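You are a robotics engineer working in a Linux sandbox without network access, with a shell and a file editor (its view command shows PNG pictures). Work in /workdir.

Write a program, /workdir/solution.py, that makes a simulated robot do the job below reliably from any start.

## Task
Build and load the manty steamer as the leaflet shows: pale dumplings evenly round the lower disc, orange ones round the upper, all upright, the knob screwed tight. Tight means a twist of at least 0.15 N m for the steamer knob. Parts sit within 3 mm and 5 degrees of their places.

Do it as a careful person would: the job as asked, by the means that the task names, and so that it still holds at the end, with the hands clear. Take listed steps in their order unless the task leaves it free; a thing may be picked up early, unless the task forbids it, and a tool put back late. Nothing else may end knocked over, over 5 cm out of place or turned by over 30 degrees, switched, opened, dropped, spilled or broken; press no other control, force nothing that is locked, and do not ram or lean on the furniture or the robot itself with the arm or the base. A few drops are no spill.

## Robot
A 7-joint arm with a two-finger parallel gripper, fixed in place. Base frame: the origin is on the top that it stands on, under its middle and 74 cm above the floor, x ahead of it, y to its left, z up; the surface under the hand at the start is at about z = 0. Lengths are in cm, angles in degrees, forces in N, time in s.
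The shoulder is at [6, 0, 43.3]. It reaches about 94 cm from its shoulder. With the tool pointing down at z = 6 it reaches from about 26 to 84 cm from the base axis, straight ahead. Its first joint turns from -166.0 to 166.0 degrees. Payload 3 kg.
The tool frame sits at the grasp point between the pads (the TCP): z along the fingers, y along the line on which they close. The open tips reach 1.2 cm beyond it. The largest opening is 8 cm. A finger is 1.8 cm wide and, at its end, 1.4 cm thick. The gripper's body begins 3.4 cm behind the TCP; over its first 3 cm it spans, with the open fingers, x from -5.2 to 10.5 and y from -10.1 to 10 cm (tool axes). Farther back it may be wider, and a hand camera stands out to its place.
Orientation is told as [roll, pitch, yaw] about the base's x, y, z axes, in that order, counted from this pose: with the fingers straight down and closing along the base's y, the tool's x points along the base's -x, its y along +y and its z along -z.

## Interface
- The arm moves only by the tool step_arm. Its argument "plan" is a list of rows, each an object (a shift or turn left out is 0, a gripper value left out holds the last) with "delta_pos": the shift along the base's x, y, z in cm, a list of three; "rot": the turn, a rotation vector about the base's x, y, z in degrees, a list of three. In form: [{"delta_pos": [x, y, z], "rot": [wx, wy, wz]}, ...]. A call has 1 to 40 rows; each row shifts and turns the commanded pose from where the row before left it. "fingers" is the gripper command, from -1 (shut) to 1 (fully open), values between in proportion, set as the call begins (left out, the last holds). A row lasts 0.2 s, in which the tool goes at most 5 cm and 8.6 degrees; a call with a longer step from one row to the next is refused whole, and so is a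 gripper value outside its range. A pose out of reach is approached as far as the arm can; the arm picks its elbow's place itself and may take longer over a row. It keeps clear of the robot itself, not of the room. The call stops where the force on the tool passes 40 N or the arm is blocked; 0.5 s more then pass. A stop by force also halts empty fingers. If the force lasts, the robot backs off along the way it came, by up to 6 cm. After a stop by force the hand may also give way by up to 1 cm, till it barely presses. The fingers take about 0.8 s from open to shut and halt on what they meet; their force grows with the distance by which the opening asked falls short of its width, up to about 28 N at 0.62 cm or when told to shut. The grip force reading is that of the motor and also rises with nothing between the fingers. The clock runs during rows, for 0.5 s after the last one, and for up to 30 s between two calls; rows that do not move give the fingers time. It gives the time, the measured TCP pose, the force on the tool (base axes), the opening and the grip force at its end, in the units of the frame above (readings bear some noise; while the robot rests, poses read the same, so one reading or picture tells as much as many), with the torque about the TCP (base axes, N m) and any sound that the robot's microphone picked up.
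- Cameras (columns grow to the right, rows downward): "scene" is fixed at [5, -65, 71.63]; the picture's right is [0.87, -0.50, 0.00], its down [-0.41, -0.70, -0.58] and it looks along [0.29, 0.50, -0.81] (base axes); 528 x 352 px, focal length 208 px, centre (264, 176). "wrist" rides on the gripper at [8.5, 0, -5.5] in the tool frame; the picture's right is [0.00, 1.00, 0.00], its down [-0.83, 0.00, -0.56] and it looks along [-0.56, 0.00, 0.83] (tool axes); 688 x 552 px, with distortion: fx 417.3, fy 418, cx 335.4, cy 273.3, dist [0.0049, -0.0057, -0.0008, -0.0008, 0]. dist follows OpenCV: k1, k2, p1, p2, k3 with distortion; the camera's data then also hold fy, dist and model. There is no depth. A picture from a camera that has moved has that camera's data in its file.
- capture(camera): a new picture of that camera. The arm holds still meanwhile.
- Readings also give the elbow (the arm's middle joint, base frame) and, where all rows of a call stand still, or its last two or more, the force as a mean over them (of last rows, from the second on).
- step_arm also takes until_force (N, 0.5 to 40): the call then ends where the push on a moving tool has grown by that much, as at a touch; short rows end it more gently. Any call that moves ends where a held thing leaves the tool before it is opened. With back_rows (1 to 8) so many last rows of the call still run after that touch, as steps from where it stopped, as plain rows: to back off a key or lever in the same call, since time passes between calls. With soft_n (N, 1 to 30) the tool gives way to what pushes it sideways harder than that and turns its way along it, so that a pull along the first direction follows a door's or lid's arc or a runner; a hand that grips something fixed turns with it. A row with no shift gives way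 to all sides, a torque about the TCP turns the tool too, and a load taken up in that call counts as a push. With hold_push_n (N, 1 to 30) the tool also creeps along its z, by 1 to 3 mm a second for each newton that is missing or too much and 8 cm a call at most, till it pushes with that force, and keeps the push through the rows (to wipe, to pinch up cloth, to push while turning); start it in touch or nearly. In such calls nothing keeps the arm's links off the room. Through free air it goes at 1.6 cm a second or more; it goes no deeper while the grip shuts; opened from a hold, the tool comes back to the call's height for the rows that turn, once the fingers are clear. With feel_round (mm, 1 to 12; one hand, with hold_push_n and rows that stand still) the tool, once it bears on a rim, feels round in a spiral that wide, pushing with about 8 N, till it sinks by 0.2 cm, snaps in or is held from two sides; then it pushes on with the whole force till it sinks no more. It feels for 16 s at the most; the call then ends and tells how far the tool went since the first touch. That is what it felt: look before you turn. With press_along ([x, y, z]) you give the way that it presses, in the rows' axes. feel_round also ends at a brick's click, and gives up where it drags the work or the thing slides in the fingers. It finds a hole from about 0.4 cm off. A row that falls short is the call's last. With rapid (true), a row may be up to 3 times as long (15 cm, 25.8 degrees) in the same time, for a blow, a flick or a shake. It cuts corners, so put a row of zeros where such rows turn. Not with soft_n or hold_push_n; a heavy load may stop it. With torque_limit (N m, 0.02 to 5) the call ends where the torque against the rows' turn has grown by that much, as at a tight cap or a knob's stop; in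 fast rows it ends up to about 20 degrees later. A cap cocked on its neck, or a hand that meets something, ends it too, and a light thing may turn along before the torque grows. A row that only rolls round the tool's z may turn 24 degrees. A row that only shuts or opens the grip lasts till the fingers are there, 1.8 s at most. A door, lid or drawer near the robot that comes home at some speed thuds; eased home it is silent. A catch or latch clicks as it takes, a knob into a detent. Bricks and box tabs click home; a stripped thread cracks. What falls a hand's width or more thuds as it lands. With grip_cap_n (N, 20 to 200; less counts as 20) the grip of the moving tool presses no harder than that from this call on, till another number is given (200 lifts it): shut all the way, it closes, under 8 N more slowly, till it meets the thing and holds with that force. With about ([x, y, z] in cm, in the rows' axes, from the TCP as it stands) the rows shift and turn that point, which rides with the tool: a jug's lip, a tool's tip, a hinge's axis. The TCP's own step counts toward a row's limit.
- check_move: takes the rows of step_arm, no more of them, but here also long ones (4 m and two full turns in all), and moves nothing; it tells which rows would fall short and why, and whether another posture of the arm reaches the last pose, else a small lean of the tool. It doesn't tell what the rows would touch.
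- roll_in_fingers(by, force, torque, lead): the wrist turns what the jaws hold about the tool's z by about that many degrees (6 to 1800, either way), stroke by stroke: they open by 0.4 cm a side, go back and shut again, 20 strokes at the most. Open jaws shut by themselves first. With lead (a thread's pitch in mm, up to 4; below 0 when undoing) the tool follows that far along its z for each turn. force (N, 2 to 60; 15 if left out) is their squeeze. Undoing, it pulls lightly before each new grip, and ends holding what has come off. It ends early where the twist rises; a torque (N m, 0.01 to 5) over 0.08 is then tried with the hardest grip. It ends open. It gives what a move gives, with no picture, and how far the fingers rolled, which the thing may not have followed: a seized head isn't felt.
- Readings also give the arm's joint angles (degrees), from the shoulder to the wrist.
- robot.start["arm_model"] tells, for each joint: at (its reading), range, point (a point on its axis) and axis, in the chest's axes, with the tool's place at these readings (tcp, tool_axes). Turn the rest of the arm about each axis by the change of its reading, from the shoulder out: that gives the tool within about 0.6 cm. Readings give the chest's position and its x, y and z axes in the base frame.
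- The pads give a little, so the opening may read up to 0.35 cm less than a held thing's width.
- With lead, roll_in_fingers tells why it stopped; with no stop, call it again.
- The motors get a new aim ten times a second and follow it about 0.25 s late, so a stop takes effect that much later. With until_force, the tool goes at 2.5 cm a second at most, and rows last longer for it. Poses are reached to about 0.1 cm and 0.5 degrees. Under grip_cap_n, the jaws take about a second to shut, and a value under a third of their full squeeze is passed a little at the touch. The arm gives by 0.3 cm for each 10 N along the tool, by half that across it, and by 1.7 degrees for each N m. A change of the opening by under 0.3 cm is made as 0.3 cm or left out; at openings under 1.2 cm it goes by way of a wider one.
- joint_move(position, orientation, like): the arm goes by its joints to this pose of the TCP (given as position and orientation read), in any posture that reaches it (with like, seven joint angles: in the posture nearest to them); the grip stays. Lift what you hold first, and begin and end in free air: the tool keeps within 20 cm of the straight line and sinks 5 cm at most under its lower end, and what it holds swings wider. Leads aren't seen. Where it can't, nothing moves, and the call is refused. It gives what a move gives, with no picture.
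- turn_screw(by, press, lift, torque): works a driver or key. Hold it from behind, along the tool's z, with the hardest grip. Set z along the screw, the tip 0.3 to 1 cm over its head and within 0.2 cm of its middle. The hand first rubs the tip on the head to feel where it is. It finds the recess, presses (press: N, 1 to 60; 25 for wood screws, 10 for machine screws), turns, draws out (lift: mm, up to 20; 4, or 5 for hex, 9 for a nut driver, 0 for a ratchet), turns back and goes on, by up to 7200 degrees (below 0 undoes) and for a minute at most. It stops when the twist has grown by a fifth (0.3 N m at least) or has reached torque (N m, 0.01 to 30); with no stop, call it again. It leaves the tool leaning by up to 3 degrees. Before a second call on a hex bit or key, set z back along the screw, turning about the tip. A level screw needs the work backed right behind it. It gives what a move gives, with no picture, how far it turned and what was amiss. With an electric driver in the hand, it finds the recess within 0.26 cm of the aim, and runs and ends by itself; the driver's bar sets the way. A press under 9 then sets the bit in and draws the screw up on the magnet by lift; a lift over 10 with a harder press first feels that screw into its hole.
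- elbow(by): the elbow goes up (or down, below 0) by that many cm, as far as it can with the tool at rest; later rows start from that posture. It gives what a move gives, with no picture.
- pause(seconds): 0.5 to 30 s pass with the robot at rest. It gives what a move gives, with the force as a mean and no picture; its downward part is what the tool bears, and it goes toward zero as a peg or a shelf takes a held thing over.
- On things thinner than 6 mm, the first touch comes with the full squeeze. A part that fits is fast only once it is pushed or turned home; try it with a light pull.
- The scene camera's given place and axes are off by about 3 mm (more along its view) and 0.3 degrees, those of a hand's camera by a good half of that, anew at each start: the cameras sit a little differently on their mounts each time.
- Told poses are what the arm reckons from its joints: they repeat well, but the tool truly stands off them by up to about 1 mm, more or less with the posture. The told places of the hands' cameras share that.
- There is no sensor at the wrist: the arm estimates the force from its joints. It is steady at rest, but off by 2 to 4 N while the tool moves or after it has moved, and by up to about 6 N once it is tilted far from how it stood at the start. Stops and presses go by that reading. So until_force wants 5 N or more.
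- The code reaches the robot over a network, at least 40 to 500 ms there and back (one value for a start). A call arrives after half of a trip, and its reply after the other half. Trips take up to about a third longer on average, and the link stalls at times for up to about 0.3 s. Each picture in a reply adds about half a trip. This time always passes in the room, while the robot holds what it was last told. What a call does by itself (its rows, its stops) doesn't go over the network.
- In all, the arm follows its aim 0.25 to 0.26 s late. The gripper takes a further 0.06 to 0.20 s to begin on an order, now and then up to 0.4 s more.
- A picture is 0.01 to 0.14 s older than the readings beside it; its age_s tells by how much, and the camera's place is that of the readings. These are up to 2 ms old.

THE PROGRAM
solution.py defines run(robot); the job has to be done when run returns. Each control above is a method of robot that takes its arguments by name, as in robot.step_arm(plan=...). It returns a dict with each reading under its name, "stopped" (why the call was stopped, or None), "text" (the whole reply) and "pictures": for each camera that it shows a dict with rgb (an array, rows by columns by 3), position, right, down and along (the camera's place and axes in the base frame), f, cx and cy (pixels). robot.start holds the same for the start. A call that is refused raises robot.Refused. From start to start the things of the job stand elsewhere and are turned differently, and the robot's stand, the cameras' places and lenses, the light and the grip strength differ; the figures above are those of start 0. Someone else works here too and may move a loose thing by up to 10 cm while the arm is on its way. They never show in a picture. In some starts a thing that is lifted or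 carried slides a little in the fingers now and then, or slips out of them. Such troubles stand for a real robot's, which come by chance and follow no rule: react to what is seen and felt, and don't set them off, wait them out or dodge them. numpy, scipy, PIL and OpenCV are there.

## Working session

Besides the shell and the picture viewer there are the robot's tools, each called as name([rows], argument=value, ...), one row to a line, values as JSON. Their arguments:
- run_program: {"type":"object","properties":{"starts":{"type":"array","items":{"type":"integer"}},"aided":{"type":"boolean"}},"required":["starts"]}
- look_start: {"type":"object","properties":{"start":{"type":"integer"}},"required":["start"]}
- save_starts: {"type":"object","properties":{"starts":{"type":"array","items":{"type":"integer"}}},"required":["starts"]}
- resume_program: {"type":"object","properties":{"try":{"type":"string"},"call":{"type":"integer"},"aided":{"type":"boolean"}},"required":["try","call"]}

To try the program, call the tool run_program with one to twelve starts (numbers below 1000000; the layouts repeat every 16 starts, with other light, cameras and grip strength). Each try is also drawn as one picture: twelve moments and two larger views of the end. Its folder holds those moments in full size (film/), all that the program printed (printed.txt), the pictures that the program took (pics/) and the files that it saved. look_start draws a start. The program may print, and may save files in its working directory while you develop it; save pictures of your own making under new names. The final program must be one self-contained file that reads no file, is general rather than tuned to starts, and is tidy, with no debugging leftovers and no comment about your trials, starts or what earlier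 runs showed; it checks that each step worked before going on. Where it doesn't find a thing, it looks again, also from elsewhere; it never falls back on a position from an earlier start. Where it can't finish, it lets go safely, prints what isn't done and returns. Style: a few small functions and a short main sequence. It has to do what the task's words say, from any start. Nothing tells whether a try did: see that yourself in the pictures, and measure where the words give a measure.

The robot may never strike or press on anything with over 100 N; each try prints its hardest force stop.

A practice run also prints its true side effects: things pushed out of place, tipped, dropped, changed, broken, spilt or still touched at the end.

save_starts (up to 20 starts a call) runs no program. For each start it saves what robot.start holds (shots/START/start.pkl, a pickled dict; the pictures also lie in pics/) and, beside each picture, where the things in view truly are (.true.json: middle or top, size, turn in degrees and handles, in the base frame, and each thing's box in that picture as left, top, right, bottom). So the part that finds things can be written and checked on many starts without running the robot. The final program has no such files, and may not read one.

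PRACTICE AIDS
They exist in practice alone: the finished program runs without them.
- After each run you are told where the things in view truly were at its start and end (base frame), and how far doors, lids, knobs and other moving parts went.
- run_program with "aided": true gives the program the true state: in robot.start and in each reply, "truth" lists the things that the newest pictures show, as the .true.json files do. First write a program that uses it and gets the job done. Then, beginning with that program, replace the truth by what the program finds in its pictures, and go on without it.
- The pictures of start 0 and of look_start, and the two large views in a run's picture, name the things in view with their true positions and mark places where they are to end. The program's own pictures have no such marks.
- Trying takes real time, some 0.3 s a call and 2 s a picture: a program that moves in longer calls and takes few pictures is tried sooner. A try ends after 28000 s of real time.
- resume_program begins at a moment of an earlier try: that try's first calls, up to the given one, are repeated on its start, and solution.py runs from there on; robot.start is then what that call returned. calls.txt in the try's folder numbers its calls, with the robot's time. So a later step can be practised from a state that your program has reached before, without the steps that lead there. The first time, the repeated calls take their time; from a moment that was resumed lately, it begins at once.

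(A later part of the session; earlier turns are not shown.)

```bash
cd /workdir && ls -la runs/013_start*/ | head -30; for f in t12.py t13.py t14.py; do echo "## $f"; head -c 1100 $f; done; grep -h "^X" runs/013_start*/printed.txt | cut -c1-100; for r in 009_start6 010_start6 011_start7 012_start7; do echo "=== $r"; sed -n '/^def _run/,$p' runs/$r/solution.py | tail -22 | cut -c1-200; done
```

```text
runs/013_start2/:
total 1748
drwxr-xr-x  4 agent agent    4096 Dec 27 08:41 .
drwxr-xr-x 33 agent agent    4096 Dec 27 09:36 ..
-rw-r--r--  1 agent agent    5388 Jan  1  1970 calls.txt
drwxr-xr-x  2 agent agent    4096 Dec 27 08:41 film
-rw-r--r--  1 agent agent 1635320 Jan  1  1970 film.png
drwxr-xr-x  2 agent agent   12288 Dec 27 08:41 pics
-rw-r--r--  1 agent agent    5486 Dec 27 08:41 printed.txt
-rw-r--r--  1 agent agent   40324 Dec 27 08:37 solution.py
-rw-r--r--  1 agent agent   65785 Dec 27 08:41 views.pkl

runs/013_start6/:
total 61168
drwxr-xr-x  4 agent agent     4096 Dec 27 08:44 .
drwxr-xr-x 33 agent agent     4096 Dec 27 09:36 ..
-rw-r--r--  1 agent agent    10518 Jan  1  1970 calls.txt
drwxr-xr-x  2 agent agent     4096 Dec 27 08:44 film
-rw-r--r--  1 agent agent  1606459 Jan  1  1970 film.png
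drwxr-xr-x  2 agent agent    24576 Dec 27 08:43 pics
-rw-r--r--  1 agent agent     6896 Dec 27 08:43 printed.txt
-rw-r--r--  1 agent agent 60843599 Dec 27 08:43 series.pkl
-rw-r--r--  1 agent agent    40324 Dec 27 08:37 solution.py
-rw-r--r--  1 agent agent    75177 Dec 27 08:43 views.pkl
## t12.py
import pickle,numpy as np,cv2,sys
O=pickle.load(open(sys.argv[1]+'/series.pkl','rb'))
def gap(im):
    g=np.float32(im[22:34]).min(2).mean(0); k=np.r_[np.ones(8),-np.ones(8)]
    c=np.correlate(np.log(g+10),k,'same')
    m=np.float32(im[22:34]).max(2).mean(0); dark=np.convolve(m<90,np.ones(25)/25,'same')
    L=np.argmax((c*np.roll(dark,-15))[60:260])+60; R=np.argmax((-c*np.roll(dark,15))[420:620])+420
    return R-L
X=np.array([(gap(P[-1][0]),e['gripper_width']) for w,c,d,e,P in O]); x0=np.median(X[:,0]-X[:,1]*46)
for w,c,d,e,P in O:
    print(w,c,d['gripper_width'],'|',' '.join(f'{(gap(p)-x0)/46*100:.0f}' for p,a in P),'|',e['gripper_width'],e['grasp_force'],'S' if e['stopped'] else '')
## t13.py
from rv import *
R=Run('runs/014_start6'); ims=[]
for n in (28,29,31,32):
    v=R.view(n); k,p,_=min(R.truth(n,PALE),key=lambda t:span(t[1]-R.by[n]['tcp']))
    a,s=fit_outline(v,k,p,1.5); ims.append(crop(v,k,a,f'{n} {s:.2f} {edge_score(v,k,a[None])[0]:.2f} {a-p}',1.6,380))
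    c=np.nan_to_num(v.colour@np.float32(k.contrast),nan=3); v.picture['rgb']=np.uint8(np.clip((c-np.percentile(c,99.5)+1.5)/1.5*255,0,255))[...,None].repeat(3,2); v.picture['dist']=np.zeros(5); ims.append(crop(v,k,a,'',1.6,380))
cv2.imwrite('v/a.png',mont(ims,4))
## t14.py
from rv import *
import t6
Ds=[]
for f,m,log,T in t6.data():
    O=[]
    for tag,c,_,d in log:
        if tag=='survey': continue
        v=View(c,np.array(d['position']),Rotation.from_euler('xyz',d['orientation'],degrees=True).as_matrix()@DOWN,d['gripper_width'],m)
        for k,p in T:
            if k.name=='disc' and np.linalg.norm(p-v.origin)<36:
                r=fit_disc(v,p)
                if r and r[1][2]>.998 and np.linalg.norm(r[0]-p)<.8: O.append((v,p,r[2]))
    Ds.append(O)
O=[]
for d,ns in (('runs/008_start6',[17,18,19,20,22,23,27,30,31]),):
    R=Run(d)
    for n in ns:
        v=R.view(n); p=min(R.truth(n,DISC),key=lambda t:span(t[1]-v.origin))[1]; r=fit_disc(v,p)
        if r and r[1][2]>.998 and np.linalg.norm(r[0]-p)<.8: O.append((v,p,r[2]))
Ds.append(O); print([len(O) for O in Ds])
K=[[np.abs(np.linalg.norm(v.on_plane(px,fit_disc(v,p)[0]+DISC_FLOOR*UP)-fit_disc(v,p)[0]-DISC_FLOOR*UP,axis=1)[:,None]-HOLE_RINGS).argmin(1) for v,p,px in O] for O in Ds]
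def solve(fix=None):
    nv=sum(map(len,Ds))
    def res(x):
        out=[]; j=0
        for i,O in enumerate(Ds):X pale dumpling 4.7 20 1.4 4.75 0.8 False 4.4 4.75 0.3 False
X pale dumpling 4.7 20 1.3 4.78 1.4 False 4.4 4.75 1.6 False
X pale dumpling 4.7 20 1.3 4.78 1.0 False 4.4 4.75 0.8 False
X pale dumpling 4.8 20 1.3 4.86 1.5 False 4.5 4.83 1.0 False
X pale dumpling 4.8 20 1.4 4.86 1.2 False 4.4 4.83 0.6 False
X pale dumpling 4.8 20 1.4 4.86 0.9 False 4.4 4.83 0.6 False
X pale dumpling 4.7 200 1.3 4.75 0.8 False 4.3 4.75 0.3 False
X pale dumpling 4.7 200 1.3 4.75 0.9 False 4.3 4.75 0.5 False
X pale dumpling 4.7 200 1.3 4.75 1.0 False 4.4 4.75 1.1 False
X pale dumpling 4.7 20 1.4 6.03 0.0 False 5.7 4.74 0.1 False
X pale dumpling 4.7 20 1.3 6.07 0.0 False 5.4 4.7 0.5 False
X pale dumpling 4.7 20 1.4 5.99 0.0 False 6.1 4.37 25.1 False
X pale dumpling 4.8 20 1.4 6.29 0.1 False 5.6 4.62 1.3 False
X pale dumpling 4.8 20 1.3 5.99 0.0 False 5.5 4.62 0.8 False
X pale dumpling 4.8 20 1.4 6.03 0.1 False 5.5 4.62 0.8 False
X pale dumpling 4.7 200 0.9 4.7 6.9 False 4.7 4.55 2.1 True
X pale dumpling 4.7 200 1.5 4.7 1.1 True 5.8 4.7 0.9 False
X pale dumpling 4.7 200 1.3 3.92 9.5 True 5.5 4.74 0.0 False
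X pale dumpling 4.8 200 1.4 4.74 1.4 True 5.4 4.74 1.5 False
X pale dumpling 4.8 200 1.3 4.66 1.7 True 5.7 4.66 1.2 False
X pale dumpling 4.8 200 1.4 4.77 0.6 True 5.7 4.77 0.6 False
X pale dumpling 4.55 20 1.3 5.99 0.0 False 5.6 4.51 2.1 False
X pale dumpling 4.55 20 1.3 6.07 0.0 False 5.5 4.55 1.1 False
X pale dumpling 4.55 20 1.4 5.99 0.0 False 5.8 4.44 1.9 False
X orange dumpling 4.7 20 1.3 5.99 0.0 False 5.6 4.55 1.7 False
X orange dumpling 4.7 20 1.5 5.37 0.0 False 5.6 4.62 1.7 False
X orange dumpling 4.7 20 1.4 5.74 0.0 False 5.6 4.66 1.7 False
X orange dumpling 4.8 200 1.3 4.66 2.6 True 5.6 4.66 2.0 False
X orange dumpling 4.8 200 1.4 4.74 1.5 True 5.7 4.74 1.4 False
X orange dumpling 4.8 200 1.2 4.66 2.6 True 5.5 4.66 1.8 False
=== 009_start6
def _run(robot):
    arm, table = Arm(robot), Table()
    survey(arm, table); table.stack = table.all(STAND); calibrate(arm, table)
    P = [((5.3, 5.0, 4.7, 4.4), 20), ((5.3, 4.4), 20), ((5.3, 4.7), 20), ((5.3, 5.0, 4.7, 4.4), 200), ((4.6,), 20)]
    for kind in (PALE, ORANGE):
        for thing, (ws, cap) in zip(table.all(kind), P):
            route = plan_route(arm.model, table, thing, thing.at + [.1, 0, 0], (-20, -10, 0, 10, 20, 30, 40), 5)
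            if route is None: continue
            tool = route.take
            arm.fingers(6.2)
            travel(arm, grip_point(kind, thing.at, tool) - HOVER * tool[:, 2], tool, route.posture)
            locate(arm.look(), thing); grip = grip_point(kind, thing.at, tool)
            arm.go(grip, tool, speed=1); arm.settle(grip, tool)
            print('X', kind.name, ws, cap, desc(route))
            for rep in range(3):
                print('X   ', ' '.join(poll(arm, w, 4 if w == ws[-1] else 1 if w > 5.2 else 2, grip_cap_n=cap) for w in ws))
                if rep == 0: arm.look()
                poll(arm, 6.2, 2)
            arm.look(); print('X   ', truth(kind, thing.at) - [*thing.at, 0, 0])
            arm.go(arm.tcp - HOVER * tool[:, 2], tool)
=== 010_start6
def _run(robot):
    arm, table = setup(robot); r = robot.r
    th = table.all(PALE)[0]; straddle(arm, table, th)
    d = r.check_move(plan=[{}]); print('X', d)
    d = r.capture(camera='wrist'); print('X', {k: v for k, v in d.items() if k not in ('pictures', 'truth')}, {k: v for k, v in d['pictures']['wrist'].items() if k != 'rgb'})
    print('X', {k: v for k, v in r.start.items() if k not in ('pictures', 'truth', 'arm_model')})
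    for w in (8, 6.2, 5.6):
        t = r.step_arm(plan=[{}], fingers=w/4-1)['clock']
        d = r.step_arm(plan=[{'delta_pos': [0, 0, .001]}], fingers=4.7/4-1, grip_cap_n=20); print('X', w, d['clock'] - t, d['text'])
=== 011_start7
def _run(robot):
    arm, table = setup(robot); r = robot.r; out = []
    for th, (w0, w1) in zip(table.all(PALE) + table.all(ORANGE)[:2], ((8, 4.7), (8, 4.4), (6.2, 4.7), (6.2, 4.4), (8, 4.9), (8, 4.7), (8, 4.4))):
        if not straddle(arm, table, th): continue
        for rep in range(3):
            d = r.step_arm(plan=[{}] * 3, fingers=w0/4-1); t = d['clock']
            d = r.step_arm(plan=[{'delta_pos': [0, 0, .05 * (-1) ** rep]}], fingers=w1/4-1, grip_cap_n=20)
            P = [r.capture(camera='wrist')['pictures']['wrist'] for _ in range(7)]
            e = r.step_arm(plan=[{}])
            print('X', th.kind.name, w0, w1, round(d['clock'] - t, 2), d['gripper_width'], d['grasp_force'], bool(d['stopped']), round(e['clock'] - t, 2), e['gripper_width'], e['grasp_force'], bool(e[
            out.append((d, e, [(p['rgb'][380:], p['age_s']) for p in P]))
        arm.note(e); arm.fingers(6.2); arm.go(arm.tcp - HOVER * arm.tool[:, 2], arm.tool)
    pickle.dump(out, open('series.pkl', 'wb'))
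=== 012_start7
def _run(robot):
    arm, table = setup(robot); r = robot.r; out = []
    P = ((4.7, 20), (4.9, 20), (4.5, 20), (4.7, 200), (4.3, 20), (4.7, 20), (4.9, 20), (4.5, 20))
    for th, (w1, cap) in zip(table.all(PALE) + table.all(ORANGE), P):
        if not straddle(arm, table, th): continue
        for rep in range(3):
            d = r.step_arm(plan=[{}] * 3, fingers=1); d = r.step_arm(plan=[{'delta_pos': [0, 0, .5]}]); t = d['clock']
            d = r.step_arm(plan=[{'delta_pos': [0, 0, -.5]}], fingers=w1/4-1, grip_cap_n=cap)
            S = [r.capture(camera='wrist')['pictures']['wrist'] for _ in range(24)]
            e = r.step_arm(plan=[{}])
            print('X', th.kind.name, w1, cap, round(d['clock'] - t, 2), d['gripper_width'], d['grasp_force'], bool(d['stopped']), round(e['clock'] - t, 2), e['gripper_width'], e['grasp_force'], bool(e
            out.append((w1, cap, d, e, [(p['rgb'][380:480].copy(), p['age_s']) for p in S]))
        arm.note(e); arm.fingers(6.2); arm.go(arm.tcp - HOVER * arm.tool[:, 2], arm.tool)
    pickle.dump(out, open('series.pkl', 'wb'))
```

```bash
cd /workdir && wc -l src/*.py && cat src/a_head.py src/b_vision.py
```

```text
  113 src/a_head.py
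  173 src/b_vision.py
  136 src/c_arm.py
  215 src/d_plan.py
  117 src/e_find.py
  302 src/f_job.py
   46 src/z_dev.py
 1102 total
"""Build and load the manty steamer: disc, pale dumplings, disc, orange dumplings, knob.

Lengths are in cm and angles in degrees, in the robot's base frame unless said otherwise.
"""
from dataclasses import dataclass

import cv2
import numpy as np
from scipy.optimize import least_squares
from scipy.spatial.transform import Rotation, Slerp

UP = np.array([0.0, 0.0, 1.0])
DOWN = np.diag([-1.0, 1.0, -1.0])  # the tool's axes at orientation zero


# ---------------------------------------------------------------- the parts

@dataclass(eq=False)
class Kind:
    """A round part. Colours are told as the logarithms of green, red/green and green/blue."""
    name: str
    count: int
    profile: list  # (radius, height) of the circles that span its outline
    solids: list  # (inner radius, outer radius, height) of the tubes that the hand has to miss
    contrast: tuple  # the mix of colours in which it is brighter than its surroundings
    colours: tuple  # the lowest and highest colours inside its outline
    grip_height: float = 0.0
    opening: float = 0.0  # of the fingers, to pass over it
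    squeeze: float = 0.0  # the opening asked to hold it

    @property
    def radius(self):
        return max(self.profile)[0]


@dataclass(eq=False)
class Thing:
    kind: Kind
    at: np.ndarray  # the middle of its foot
    fixed: bool = False  # it has its place on the steamer for good
    short: float = 0.0  # how far the fingers stop short of their usual grip on it


STEEL = (4.0, -0.2, -0.2), (6.0, 0.25, 0.3)
STAND = Kind("stand", 1, [(8.03, 0.8)], [(0, 8.0, 0.8), (0, 0.5, 14.8)], (0, -1, 0), STEEL)
DISC = Kind("disc", 2, [(10.0, 0.1), (10.0, 1.2)], [(9.6, 10.0, 1.2), (0, 1.3, 5.6)], (0, -1, 0), STEEL,
            4.5, 5.0, 0.0)
PALE = Kind("pale dumpling", 5, [(2.1, 0.1), (2.53, 0.6), (2.57, 1.1), (2.33, 1.95), (1.75, 2.7), (0.65, 3.7)],
            [(0, 2.55, 2.0), (0, 1.6, 3.7)], (0.7, -2, 0), ((4.3, -0.15, -0.05), (6.0, 0.2, 0.35)), 1.5, 6.2, 4.75)
ORANGE = Kind("orange dumpling", 5, [(2.15, 0.2), (2.45, 0.5), (2.54, 1.2), (2.45, 2.1), (1.95, 2.8), (1.0, 3.2)],
              [(0, 2.55, 3.2)], (0, 0, 1), ((3.3, 0.2, 0.6), (5.6, 0.8, 2.0)), 1.5, 6.2, 4.75)
KNOB = Kind("knob", 1, [(1.2, 0.0), (1.87, 2.0), (1.87, 3.3), (1.55, 3.7)], [(0, 1.9, 3.7)], (-0.4, -1, 0),
            ((0.0, -0.2, -0.3), (4.5, 0.22, 0.3)), 3.0, 5.6, 0.0)
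KINDS = STAND, DISC, KNOB, ORANGE, PALE

BOARD_TOP = 1.2
COLLAR_TOP = 2.2  # of the stand; the lower disc rests on it
ROD_TOP = 14.8
HUB_HEIGHT = 5.6
DISC_FLOOR = 0.35
HOLE_RINGS = np.array([2.536, 3.894, 5.263, 6.624, 7.989, 9.078])  # radii of a disc's perforations
RING = 6.2  # radius of the circle of dumplings on the leaflet
SLACK = 0.22  # a dumpling that is farther from its slot is set again
KNOB_SLIDE = 0.72  # how far the knob goes down the rod before its thread bites
PITCH = 1.25  # of the thread, in mm
TWIST = 0.27  # N m, that the knob is tightened to
REACH = 105.0  # no part lies farther from the robot


def polar(radius, angle, z=0.0):
    radius, angle, z = np.broadcast_arrays(radius, np.radians(angle), z)
    return np.stack([radius * np.cos(angle), radius * np.sin(angle), z], -1)


def bearing(v):
    return np.degrees(np.arctan2(v[..., 1], v[..., 0]))


def span(v):
    """The level length of a vector."""
    return np.hypot(v[..., 0], v[..., 1])


def wrap(angle):
    return (angle + 180) % 360 - 180


def turn(vector):
    return Rotation.from_rotvec(vector, degrees=True).as_matrix()


def attitude(heading, tilt):
    """Tool axes for a grip whose fingers close along a level line; a positive tilt raises the camera."""
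    angles = np.stack(np.broadcast_arrays(heading, tilt), -1)
    return Rotation.from_euler("ZY", angles, degrees=True).as_matrix() @ DOWN


def circles(profile, step):
    return np.concatenate([polar(radius, np.arange(0, 360, step), z) for radius, z in profile])


def level_grid(middle, reach, step):
    steps = step * np.arange(-int(reach / step), int(reach / step) + 1)
    return middle + np.stack(np.meshgrid(steps, steps, 0.0), -1)[:, :, 0]


def finger_points(opening):
    """Points round both fingers, in tool axes."""
    sections = [(1.2, 1.4), (0.2, 1.4), (-0.8, 1.5), (-2.1, 2.1), (-3.4, 2.7)]
    return np.array([[x, side * (opening / 2 + y), z] for side in (-1, 1) for z, thickness in sections
                     for x in (-0.9, 0.0, 0.9) for y in (0.0, thickness)])


# ---------------------------------------------------------------- seeing

class View:
    """A picture of the wrist camera, freed of distortion, and the pose that it was taken from."""

    def __init__(self, picture, tcp, tool, opening, mount):
        self.picture, self.tool = picture, tool
        self.lens = np.array([[picture["f"], 0, picture["cx"]], [0, picture.get("fy", picture["f"]), picture["cy"]],
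                              [0, 0, 1.0]])
        rgb = cv2.undistort(np.float32(picture["rgb"]), self.lens, np.array(picture.get("dist", np.zeros(5))))
        red, green, blue = cv2.split(np.log(cv2.GaussianBlur(rgb, (0, 0), 0.8) + 8))
        self.colour = cv2.merge([green, red - green, green - blue])
        self.correct(mount)
        hidden = np.zeros(green.shape, np.uint8)
        for finger in np.split(tcp + finger_points(opening) @ tool.T, 2):
            cv2.fillConvexPoly(hidden, cv2.convexHull(np.int32(self.project(finger))), 1)
        hidden = cv2.dilate(hidden, np.ones((25, 25), np.uint8))
        hidden[:3] = hidden[-3:] = hidden[:, :3] = hidden[:, -3:] = 1
        self.colour[hidden > 0] = np.nan

    def correct(self, mount):
        """Allow for the camera's shift and turn on its mount (six numbers, in tool axes)."""
        self.origin = self.picture["position"] + self.tool @ mount[:3]
        self.axes = np.array([self.picture[k] for k in ("right", "down", "along")]) @ turn(self.tool @ mount[3:]).T

    def project(self, points):
        image = (points - self.origin) @ (self.lens @ self.axes).T
        return image[..., :2] / np.maximum(image[..., 2:], 1e-3)

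    def on_plane(self, pixels, point, normal=UP):
        rays = np.c_[pixels, np.ones(len(pixels))] @ np.linalg.inv(self.lens @ self.axes).T
        return self.origin + rays * ((point - self.origin) @ normal / (rays @ normal))[:, None]

    def sample(self, pixels):
        """The colours at a table of pixels; NaN outside the picture and on the fingers."""
        return cv2.remap(self.colour, np.float32(np.clip(pixels, -9, 9999)), None, cv2.INTER_LINEAR,
                         borderValue=(np.nan,) * 3)

    def from_above(self, middle, reach, cell):
        """A level square of points round this middle, and the colours that they show in."""
        points = level_grid(middle, reach, cell)
        return points, self.sample(self.project(points))


def colour_gap(first, second):
    return np.linalg.norm((first - second) * [1, 3, 2], axis=-1)


def outline(view, kind, at):
    """Points of the kind's outline, from its foot, and their outward directions in the picture."""
    points = circles(kind.profile, 3)
    outward = polar(1.0, np.arange(0, 360, 6))[:, :2]
    return points[np.argmax(view.project(at + points) @ outward.T, 0)], outward


def edge_score(view, kind, feet):
    """How well the outline is borne out, up to 1, at each of some places close together."""
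    points, outward = outline(view, kind, feet.mean(0))
    pixels = view.project(feet[:, None] + points)
    across, along = (colour_gap(view.sample(pixels - step), view.sample(pixels + step)) ** 2
                     for step in (2 * outward, 2 * outward[:, ::-1] * [1, -1]))
    seen = np.isfinite(across + along).sum(1)
    return np.nansum((across - along) / (across + along + 0.01), 1) / np.maximum(seen, 0.7 * len(points))


def snap_to_edges(view, kind, at):
    """Shift a place by a few pixels so that the outline lies on the picture's edges."""
    points, outward = outline(view, kind, at)
    pixels, offsets = view.project(at + points), np.arange(-6, 6.1, 0.5)
    colours = view.sample(pixels[:, None] + offsets[:, None] * outward[:, None])
    gap = np.nan_to_num(colour_gap(colours[:, :-4], colours[:, 4:]))
    weight = np.clip(gap.max(1) / 0.15, 0, 1) * np.isfinite(colours).all((1, 2))
    edges = pixels + offsets[2:-2][gap.argmax(1), None] * outward

    def misfit(shift):
        return weight * ((view.project(at + [*shift, 0] + points) - edges) * outward).sum(1)
    return at + [*least_squares(misfit, np.zeros(2), loss="soft_l1").x, 0]


def fit_outline(view, kind, near, reach):
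    """The best place for the kind within reach of a guess at the same height, and its score."""
    for width, step in ((reach, 0.12), (0.45, 0.05)):
        feet = level_grid(near, width, step).reshape(-1, 3)
        near = feet[edge_score(view, kind, feet).argmax()]
    at = snap_to_edges(view, kind, near)
    inside = view.sample(view.project(at + circles(kind.profile, 15) * [0.6, 0.6, 1])[None])[0]
    inside = inside[np.isfinite(inside[:, 0])]
    lowest, highest = kind.colours
    fitting = ((inside > lowest) & (inside < highest)).all(1)
    return at, edge_score(view, kind, at[None])[0] if len(inside) and fitting.mean() > 0.6 else 0.0


def round_spots(view, kind, level):
    """Rough places all over the picture where something as wide as the kind stands on this level."""
    (radius, height), cell = max(kind.profile), 0.25
    grid, colours = view.from_above(np.r_[view.origin[:2], level + height], 70, cell)
    flat = cv2.GaussianBlur(colours @ np.float32(kind.contrast), (0, 0), 1)
    slope = np.nan_to_num(np.stack(np.gradient(flat)))
    slope /= np.sqrt((slope ** 2).sum(0) + 0.03 ** 2)
    size = int(radius / cell) + 3
    offset = np.mgrid[-size:size + 1, -size:size + 1]
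    distance = np.maximum(np.hypot(*offset), 1)
    ring = np.exp(-(distance - radius / cell) ** 2)
    votes = -sum(cv2.filter2D(s, -1, o / distance * ring / ring.sum()) for s, o in zip(slope, offset))
    peaks = (votes > 0.45) & (votes == cv2.dilate(votes, np.ones((9, 9), np.uint8)))
    return grid[peaks] - height * UP


def holes(view, floor, reach):
    """The pixels of dark spots as large as a disc's holes, on a level floor within reach of this point."""
    cell = 0.05
    points, colours = view.from_above(floor, reach, cell)
    shade = np.nan_to_num(colours[..., 0], nan=0.0)
    dark = cv2.morphologyEx(shade, cv2.MORPH_BLACKHAT, cv2.getStructuringElement(cv2.MORPH_ELLIPSE, (19, 19)))
    _, _, stats, middles = cv2.connectedComponentsWithStats(np.uint8((dark > 0.5) | (shade == 0)))
    width, height, area = stats[:, 2:].T
    middles = middles[(area > 25) & (area < 170) & (area > 0.55 * width * height)]
    return view.project(points[0, 0] + cell * np.c_[middles, np.zeros(len(middles))])


def ring_misfit(view, pixels, floor, normal=UP):
    """How far each spot lies from the nearest ring of holes of a disc whose floor has this middle."""
    radii = np.linalg.norm(view.on_plane(pixels, floor, normal) - floor, axis=1)
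    return radii - HOLE_RINGS[np.abs(radii[:, None] - HOLE_RINGS).argmin(1)]


def fit_disc(view, near, reach=1.5):
    """A disc's foot, its axis and the pixels of its holes, from a guess of the foot; None if it isn't there."""
    floor = near + DISC_FLOOR * UP
    pixels = holes(view, floor, reach + 10)
    spots = view.on_plane(pixels, floor)
    for width, step in ((reach, 0.25), (0.3, 0.1)):
        floors = level_grid(floor, width, step).reshape(-1, 3)
        off = np.abs(span(spots - floors[:, None])[..., None] - HOLE_RINGS).min(-1)
        floor = floors[np.exp(-(off / 0.25) ** 2).sum(1).argmax()]
    if (span(spots - floor) < 9.5).sum() < 25:
        return None

    def pose(x):
        return floor + x[:3], turn([*x[3:], 0]) @ UP
    x = np.zeros(5)
    for slack in (0.15, 0.03):
        x = least_squares(lambda x: ring_misfit(view, pixels, *pose(x)), x, loss="arctan", f_scale=slack).x
    floor, axis = pose(x)
    good = np.abs(ring_misfit(view, pixels, floor, axis)) < 0.04
    on_disc = np.linalg.norm(view.on_plane(pixels, floor, axis) - floor, axis=1) < 9.4
    if good.sum() < max(25, 0.5 * on_disc.sum()) or np.linalg.norm(x[:3]) > 2.5:
        return None
    return floor - DISC_FLOOR * axis, axis, pixels[good]


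def in_sight(view, kind, at):
    """Whether nearly all of a thing's outline would show in the picture."""
    points, _ = outline(view, kind, at)
    return np.isfinite(view.sample(view.project(at + points)[None])[0, :, 0]).mean() > 0.85


def sightings(views, kind, levels, ground):
    """Places where the views agree on a thing of the kind, the surest first, each after its score.

    It is sought on these levels, and ground(view, spot) tells what it would really stand on.
    """
    found = []
    for view, spot in [(view, spot) for view in views for level in levels for spot in round_spots(view, kind, level)]:
        spot = view.on_plane(view.project(spot[None]), ground(view, spot) * UP)[0]
        if span(spot) > REACH or any(span(spot - at) < 1.0 for _, at in found):
            continue
        at, score = fit_outline(view, kind, spot, 1.5)
        if score > 0.55 and in_sight(view, kind, at):
            nearest = sorted((v for v in views if in_sight(v, kind, at)), key=lambda v: span(v.origin - at))
            fits = sorted((fit_outline(v, kind, at, 1.2) for v in nearest[:3]), key=lambda fit: -fit[1])[:2]
            found.append((sum(score for _, score in fits) / (len(fits) + 0.05), fits[0][0]))
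    return sorted(found, key=lambda sighting: -sighting[0])
```

```bash
cd /workdir && cat src/c_arm.py src/d_plan.py
```

```text
# ---------------------------------------------------------------- the arm

class Setback(Exception):
    """A step did not go as planned."""


class Kinematics:
    """The arm's model; every method takes a batch of postures or poses."""

    def __init__(self, start):
        model = start["arm_model"]
        self.at = np.array(model["at"])
        self.axes = np.array(model["axis"]) / np.linalg.norm(model["axis"], axis=1, keepdims=True)
        self.points = np.array(model["point"] + [model["tcp"]]) + start["chest position"]
        self.tool = Rotation.from_matrix(np.transpose(model["tool_axes"])).as_matrix()
        self.low, self.high = np.transpose(model["range"])
        self.shoulder = self.points[0]

    def forward(self, q):
        """The joints' points followed by the TCP, the joints' axes, and the tool's axes."""
        frame = np.broadcast_to(np.eye(3), (len(q), 3, 3))
        points, axes = [np.broadcast_to(self.shoulder, (len(q), 3))], []
        for j in range(7):
            axes.append(frame @ self.axes[j])
            frame = frame @ turn((q[:, j, None] - self.at[j]) * self.axes[j])
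            points.append(points[-1] + frame @ (self.points[j + 1] - self.points[j]))
        return np.stack(points, 1), np.stack(axes, 1), frame @ self.tool

    def solve(self, tcp, tool, q, rounds, elbow_up=0.0):
        """Postures near q for these poses, and whether they reach them."""
        for left in range(rounds, -1, -1):
            points, axes, now = self.forward(q)
            error = np.c_[(tcp - points[:, 7]) / 30, Rotation.from_matrix(tool @ now.swapaxes(1, 2)).as_rotvec()]
            if not left:
                return q, np.linalg.norm(error, axis=1) < 0.003
            effect = np.concatenate([np.cross(axes, points[:, 7:] - points[:, :7]) / 30, axes], 2)
            used = (2 * q - self.low - self.high) / (self.high - self.low)
            step = -(0.15 * used ** 9 + elbow_up * used * [0, 0, 0.3, 0, 0.05, 0, 0]) * (left > 4)
            damping = (3e-4 + 0.05 * (error ** 2).sum(1))[:, None, None] * np.eye(6)
            rest = error[..., None] - effect.swapaxes(1, 2) @ step[..., None]
            step = step + (effect @ np.linalg.solve(effect.swapaxes(1, 2) @ effect + damping, rest))[..., 0]
            step /= np.maximum(1, np.abs(step).max(1, keepdims=True) / 0.4)
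            q = np.clip(q + np.degrees(step), self.low + 2, self.high - 2)

    def posture(self, tcp, tool):
        """Postures with the elbow up for these poses, and whether they reach them."""
        q = np.tile([0.0, 25, 0, 115, 0, 35, 0], (len(tool), 1))
        q[:, 0] = bearing(tcp - 20 * tool[:, :, 2] - self.shoulder)
        q[:, 6] = wrap(q[:, 0] - bearing(tool[:, :, 1]) + 135) - 45
        return self.solve(tcp, tool, q, 35, elbow_up=1.0)

    def margin(self, q):
        return np.minimum(q - self.low, self.high - q).min(-1)


class Arm:
    """The robot's controls, in absolute poses."""

    def __init__(self, robot):
        self.robot, self.model = robot, Kinematics(robot.start)
        self.mount = np.zeros(6)
        self.load, self.trail = None, []  # the thing in the fingers, and the poses since it was gripped
        self.note(robot.start)

    def note(self, reply):
        self.reply, self.tcp, self.opening = reply, np.array(reply["position"]), reply["gripper_width"]
        self.tool = Rotation.from_euler("xyz", reply["orientation"], degrees=True).as_matrix() @ DOWN
        self.q = np.array(reply["joint angles"])
        return reply["stopped"]

    def follow(self, tcps, tools, speed=3.5, **options):
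        """Glide through these poses at up to so many cm a row; tells why it was stopped, or None."""
        tcps, tools = np.vstack([self.tcp, tcps]), Rotation.from_matrix(np.concatenate([[self.tool], tools]))
        rows = np.maximum(np.linalg.norm(np.diff(tcps, axis=0), axis=1) / speed,
                          np.degrees((tools[1:] * tools[:-1].inv()).magnitude()) / 7.5)
        marks = np.r_[0, np.cumsum(rows + 1e-6)]
        for begin, end in zip(*[np.linspace(0, marks[-1], int(marks[-1] / 24) + 2)[k:] for k in (0, 1)]):
            s = np.linspace(0, 1, int(1.5 * (end - begin)) + 4)
            s = np.clip(begin + (end - begin) * s * s * (3 - 2 * s), 0, marks[-1])
            shifts = np.diff([np.interp(s, marks, column) for column in tcps.T]).T
            turned = Slerp(marks, tools)(s)
            turns = (turned[1:] * turned[:-1].inv()).as_rotvec(degrees=True)
            plan = [{"delta_pos": shift.tolist(), "rot": rot.tolist()} for shift, rot in zip(shifts, turns)]
            if self.note(self.robot.step_arm(plan=plan, **options)):
                break
        self.trail += list(zip(tcps, tools.as_matrix()))[:np.linalg.norm(tcps - self.tcp, axis=1).argmin() + 1]
        return self.reply["stopped"]

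    def move(self, tcp, tool=None, **options):
        return self.follow([tcp], [self.tool if tool is None else tool], **options)

    def go(self, tcps, tools, **options):
        """Like follow, for a way that has to be gone to its end."""
        stopped = self.follow(np.reshape(tcps, (-1, 3)), np.reshape(tools, (-1, 3, 3)), **options)
        if stopped or np.linalg.norm(self.tcp - np.reshape(tcps, (-1, 3))[-1]) > 1.0:
            raise Setback(stopped or "the arm fell short")

    def settle(self, tcp, tool):
        """Take out what a move has left of the way to a pose."""
        for _ in range(3):
            if np.linalg.norm(tcp - self.tcp) < 0.04 and np.abs(tool - self.tool).max() < 0.004:
                break
            self.go(tcp, tool, speed=1.0)

    def swing(self, tcp, tool, q):
        """Go by the joints to a pose high over the table."""
        orientation = Rotation.from_matrix(tool @ DOWN).as_euler("xyz", degrees=True)
        try:
            stopped = self.note(self.robot.joint_move(position=tcp.tolist(), orientation=orientation.tolist(),
                                                      like=q.tolist()))
        except self.robot.Refused as refusal:
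            stopped = str(refusal)
        if stopped:
            raise Setback(stopped)

    def fingers(self, opening, cap=20):
        self.note(self.robot.step_arm(plan=[{}], fingers=opening / 4 - 1, grip_cap_n=cap))

    def rest(self):
        self.note(self.robot.step_arm(plan=[{}]))
        return self.reply

    def roll(self, angle):
        """Screw on what is between the fingers; tells why it was stopped, or None."""
        return self.note(self.robot.roll_in_fingers(by=angle, force=20, torque=0.25, lead=PITCH))

    def open(self, opening):
        if abs(opening - self.opening) > 0.25:
            self.fingers(opening)
            self.rest()

    def look(self):
        picture = self.robot.capture(camera="wrist")["pictures"]["wrist"]
        return View(picture, self.tcp, self.tool, self.opening, self.mount)


# ---------------------------------------------------------------- finding a way

def box_points(low, high):
    """Points on a box's faces."""
    ticks = [np.linspace(a, b, int((b - a) / 1.4) + 2) for a, b in zip(low, high)]
    points = np.stack(np.meshgrid(*ticks), -1).reshape(-1, 3)
    return points[((points == low) | (points == high)).any(1)]


HAND = np.vstack([  # in tool axes: the palm, the box on its back, the camera, its stalk and the flange
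    box_points((-2.05, -10.1, -9.8), (2.05, 10.1, -3.4)),
    box_points((-5.2, -1.6, -8.2), (-3.0, 1.6, -4.8)),
    box_points((-1.2, -1.3, -2.35), (1.2, 1.3, 0.0)) @ turn([0, -34, 0]).T + [8.25, 0, -5.65],
    np.linspace((3.0, 0, -8.5), (7.0, 0, -7.0), 4),
    polar(4.4, np.arange(0, 360, 20), -10.7)])
WRIST = np.array([[0, 0, -14.5, 4.6], [0, 0, -20, 4.6], [0, 0, -25, 4.6], [-4.4, -4.4, -13.4, 2.9]])  # balls
PLATE = np.array([[-19.0, -13.0, 7.0], [14.5, 21.5, 10.0]])  # that the arm stands on
COLUMN = np.array([[6.0, 0.0, 0.0, 7.3, 50.0], [-1.0, 0.0, 0.0, 10.0, 24.0]])  # the arm's foot, as tubes
MAP_CORNER, MAP_SIZE = np.array([-70, -130]), (200, 260)
CAMERA = np.array([8.5, 0, -5.5])  # in tool axes
ALL_TILTS = -50, -40, -30, -20, -10, 0, 10, 20, 30, 37, 44, 51
ATTEMPTS = 4
HOVER = 7.0  # how far before a grip the hand stops to look
HIGH = 32.0  # from this height up the hand is clear of everything on the table
GATE = 14.0  # a low load goes round the rod at this distance


class Table:
    """What is known of the table: its things, and how far each spot is from anything tall."""

    def __init__(self):
        self.things = []
        self.vacant = []  # places that discs were taken from
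        self.phase = 0.0  # the bearing of the rings' first slot
        self.room = np.full(MAP_SIZE, 99.0)

    def all(self, kind):
        return [thing for thing in self.things if thing.kind is kind]

    def loose(self, kind):
        return [thing for thing in self.all(kind) if not thing.fixed]

    @property
    def rod(self):
        return self.all(STAND)[0].at

    @property
    def top(self):
        """The highest disc on the rod, or else the stand."""
        return max(self.all(STAND) + [disc for disc in self.all(DISC) if disc.fixed], key=lambda thing: thing.at[2])

    def on_steamer(self, thing):
        return thing.kind is STAND or span(thing.at - self.rod) < 10 and thing.at[2] >= COLLAR_TOP

    def close_stack(self):
        """A part has gone on the rod: all that is on the steamer by now stays as it is."""
        for thing in self.things:
            thing.fixed = self.on_steamer(thing)

    def ground(self, view, spot):
        """The height of what a small thing at this spot stands on: a disc, a board or the red table."""
        under = [disc.at[2] + DISC_FLOOR for disc in self.all(DISC) if span(spot - disc.at) < 9.5]
        red = view.sample(view.project(spot + circles([(3.3, 0.0)], 10))[None])[0] @ [0, 1, -1]
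        return max(under) if under else 0.0 if (red > 0.35).sum() > (red < 0.35).sum() else BOARD_TOP

    def map_tall_things(self, views):
        """Whatever hides the reddish table or floor in every view, and is no part, counts as tall."""
        cells = np.dstack([*(np.indices(MAP_SIZE) + MAP_CORNER[:, None, None]), np.zeros(MAP_SIZE)])
        redness = np.array([view.sample(view.project(cells))[..., 1] for view in views])
        bare = [cv2.morphologyEx(np.uint8(red > 0.22), cv2.MORPH_OPEN, np.ones((5, 5), np.uint8)) for red in redness]
        tall = (np.isfinite(redness).sum(0) > 1) & ~np.any(bare, 0)
        tall &= (cells[..., 0] > PLATE[1, 0] + 1) | (np.abs(cells[..., 1]) > 32)
        for thing in self.things:
            tall &= span(cells - thing.at) > thing.kind.radius + 3
        tall = cv2.morphologyEx(np.uint8(tall), cv2.MORPH_OPEN, np.ones((7, 7), np.uint8))
        self.room = np.minimum(cv2.distanceTransform(1 - tall, cv2.DIST_L2, 5), 99)

    def distance(self, points, without=None):
        """From each point to the nearest obstacle but the table top."""
        cell = np.clip(np.int32(points[..., :2] - MAP_CORNER + 0.5), 0, np.subtract(MAP_SIZE, 1))
        nearest = self.room[cell[..., 0], cell[..., 1]] - 1.0
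        beyond = np.maximum(PLATE[0] - points, points - PLATE[1])
        nearest = np.minimum(nearest, np.linalg.norm(np.maximum(beyond, 0), axis=-1))
        tubes = [(*thing.at[:2], inner, outer, thing.at[2] + height) for thing in self.things
                 for inner, outer, height in thing.kind.solids if thing is not without or inner]
        for x, y, inner, outer, top in tubes:
            low = points[..., 2] < top + 4
            radius, z = span(points[low] - [x, y, 0]), points[low][:, 2]
            aside = np.maximum(np.maximum(radius - outer, inner - radius), 0)
            nearest[low] = np.minimum(nearest[low], np.hypot(aside, np.maximum(z - top, 0)))
        return nearest

    def clearance(self, model, q, opening, thing=None, floor=BOARD_TOP):
        """The least room round the fingers, hand and forearm in each posture, not counting the thing."""
        joints, axes, tool = model.forward(q)

        def placed(points):
            return joints[:, 7:] + points @ tool.swapaxes(1, 2)
        elbow, wrist = joints[:, 3:4], joints[:, 4:5]
        body = np.concatenate([placed(HAND), placed(WRIST[:, :3]), wrist + axes[:, 5:6] * [[-4], [4]],
                               wrist + (elbow - wrist) * [[0.2], [0.4]]], 1)
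        radii = np.r_[np.zeros(len(HAND)), WRIST[:, 3], [6.0] * 4]
        room = np.minimum(self.distance(body, thing), body[..., 2] - floor)
        for x, y, _, radius, top in COLUMN:
            room = np.minimum(room, np.maximum(span(body - [x, y, 0]) - radius, body[..., 2] - top))
        fingers = self.distance(placed(finger_points(opening)), thing) + 0.3
        return np.minimum((room - radii).min(1), fingers.min(1))


@dataclass
class Route:
    """A way to take a thing and set it down; the tool's axes are given for both ends."""
    thing: Thing
    goal: np.ndarray
    take: np.ndarray
    put: np.ndarray
    spin: float  # about the vertical, between the two
    level: float  # of the thing's foot on the way
    posture: np.ndarray  # at the high pose before the grip


def grip_point(thing, foot, tool):
    """Where the TCP holds a thing: as low as the fingertips allow."""
    tips = 1.2 * np.abs(tool[..., 2, 2]) + 0.9 * np.abs(tool[..., 2, 0])
    return foot + np.maximum(thing.kind.grip_height, tips + 0.3)[..., None] * UP - thing.short * tool[..., 2]


def high_point(model, tcp, tool):
    """A place high over this one where the arm is at ease with the tool held that way."""
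    wrist = tcp - 20 * tool[..., 2] - model.shoulder
    outward = np.clip(span(wrist), 40, 58) - span(wrist)
    return tcp * [1, 1, 0] + polar(outward, bearing(wrist), HIGH)


def carry_way(start, goal, rod, level):
    """Places of a load's foot, from over the start to over the goal; a goal beside the rod is met from outside."""
    corners = [start, goal]
    if 1 < span(goal - rod) < GATE and span(goal - start) > 3:
        first, radius = bearing(start - rod), GATE if level < goal[2] + 4.5 else RING + 1
        corners[1:1] = rod + polar(radius, first + np.linspace(0, wrap(bearing(goal - rod) - first), 9))
    marks = np.r_[0, np.cumsum(span(np.diff(corners, axis=0)) + 1e-6)]
    along = np.linspace(0, marks[-1], 21)
    return np.stack([np.interp(along, marks, np.array(corners)[:, k]) for k in (0, 1)] + [along * 0 + level], -1)


def carry_tools(tool, spin):
    """The tool's axes along a carry; the spin is over before the last stretch."""
    return turn(np.minimum(np.linspace(0, 1.15, 21), 1)[:, None] * spin * UP) @ tool


def strain(model, q, reached, clearance):
    """A cost for postures that are cramped or near a joint's limit; infinite for those that won't do."""
    cost = 6 * np.maximum(2.0 - clearance, 0) ** 2 + (np.maximum(16 - model.margin(q), 0) / 5) ** 2
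    cost += (np.maximum(42 - q[:, 3], 0) / 5) ** 2 + (q[:, 2] / 60) ** 2
    return np.where(reached & (clearance > 0.45), cost, np.inf)


def rate_grips(model, table, thing, foot, tools):
    """The postures that hold the thing with its foot at this place, and their costs."""
    q, reached = model.posture(grip_point(thing, foot, tools), tools)
    clearance = np.zeros(len(q))
    clearance[reached] = table.clearance(model, q[reached], thing.kind.opening, thing, max(foot[2], BOARD_TOP))
    return q, strain(model, q, reached, clearance)


def rate_way(model, table, thing, q, tcps, tools):
    """Track some ways, each from its posture: the last postures and the worst cost on each way."""
    worst = np.zeros(len(q))
    for tcp, tool in zip(tcps.swapaxes(0, 1), tools.swapaxes(0, 1)):
        q, reached = model.solve(tcp, tool, q, 6)
        worst = np.maximum(worst, strain(model, q, reached, table.clearance(model, q, thing.kind.opening, thing)))
    return q, worst


def rate_exit(model, table, thing, q, foot, tools):
    """Rate the way between a grip and the high pose."""
    grips = grip_point(thing, foot, tools)
    hovers = grips - HOVER * tools[:, :, 2]
    way = np.concatenate([np.linspace(grips, hovers, 4)[1:], np.linspace(hovers, high_point(model, hovers, tools), 6)])
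    return rate_way(model, table, thing, q, way.swapaxes(0, 1), np.repeat(tools[:, None], len(way), 1))


def lift_point(foot, tool):
    """Where a thing's foot is brought first: a little up, and back along the tool from under what overhangs."""
    return foot - 2.5 * tool[..., 2] + UP


def plan_route(model, table, thing, goal, tilts, level):
    """The easiest route that brings a thing's foot to the goal, over at least this level; None if there is none."""
    heading, tilt = (a.ravel() for a in np.meshgrid(np.arange(0, 360, 7.5), tilts))
    tools = attitude(heading, tilt)
    q_take, cost_take = rate_grips(model, table, thing, thing.at, tools)
    q_put, cost_put = rate_grips(model, table, thing, goal, tools)
    cost = cost_take[:, None] + cost_put + (np.abs(tilt) / 15)[:, None] + np.abs(q_take[:, None] - q_put).sum(-1) / 100
    cost[tilt[:, None] != tilt] = np.inf
    order = np.argsort(cost, axis=None)[:np.isfinite(cost).sum()]
    for batch, extra in [(order[:30], 0), (order[:30], 5), (order[30:330:5], 0), (order[:600:10], 10)]:
        if not len(batch):
            continue
        take, put = np.unravel_index(batch, cost.shape)
        by_joints = (q_put[put] - q_take[take]) @ [1, 0, 1, 0, 0, 0, -1]
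        spin = by_joints + wrap(heading[put] - heading[take] - by_joints)
        lifts = lift_point(thing.at, tools[take])
        feet = np.array([[lift, *carry_way(lift, goal, table.rod, level + extra), goal + 2 * UP, goal] for lift in lifts])
        held = np.array([carry_tools(tool, s)[[0, *range(21), -1, -1]] for tool, s in zip(tools[take], spin)])
        posture, way_in = rate_exit(model, table, thing, q_take[take], thing.at, tools[take])
        q, carrying = rate_way(model, table, thing, q_take[take], grip_point(thing, feet, held), held)
        _, way_out = rate_exit(model, table, thing, q, goal, tools[put])
        total = cost[take, put] + way_in + carrying + way_out
        best = total.argmin()
        if np.isfinite(total[best]):
            return Route(thing, goal, tools[take[best]], tools[put[best]], spin[best], level + extra, posture[best])
    return None
```

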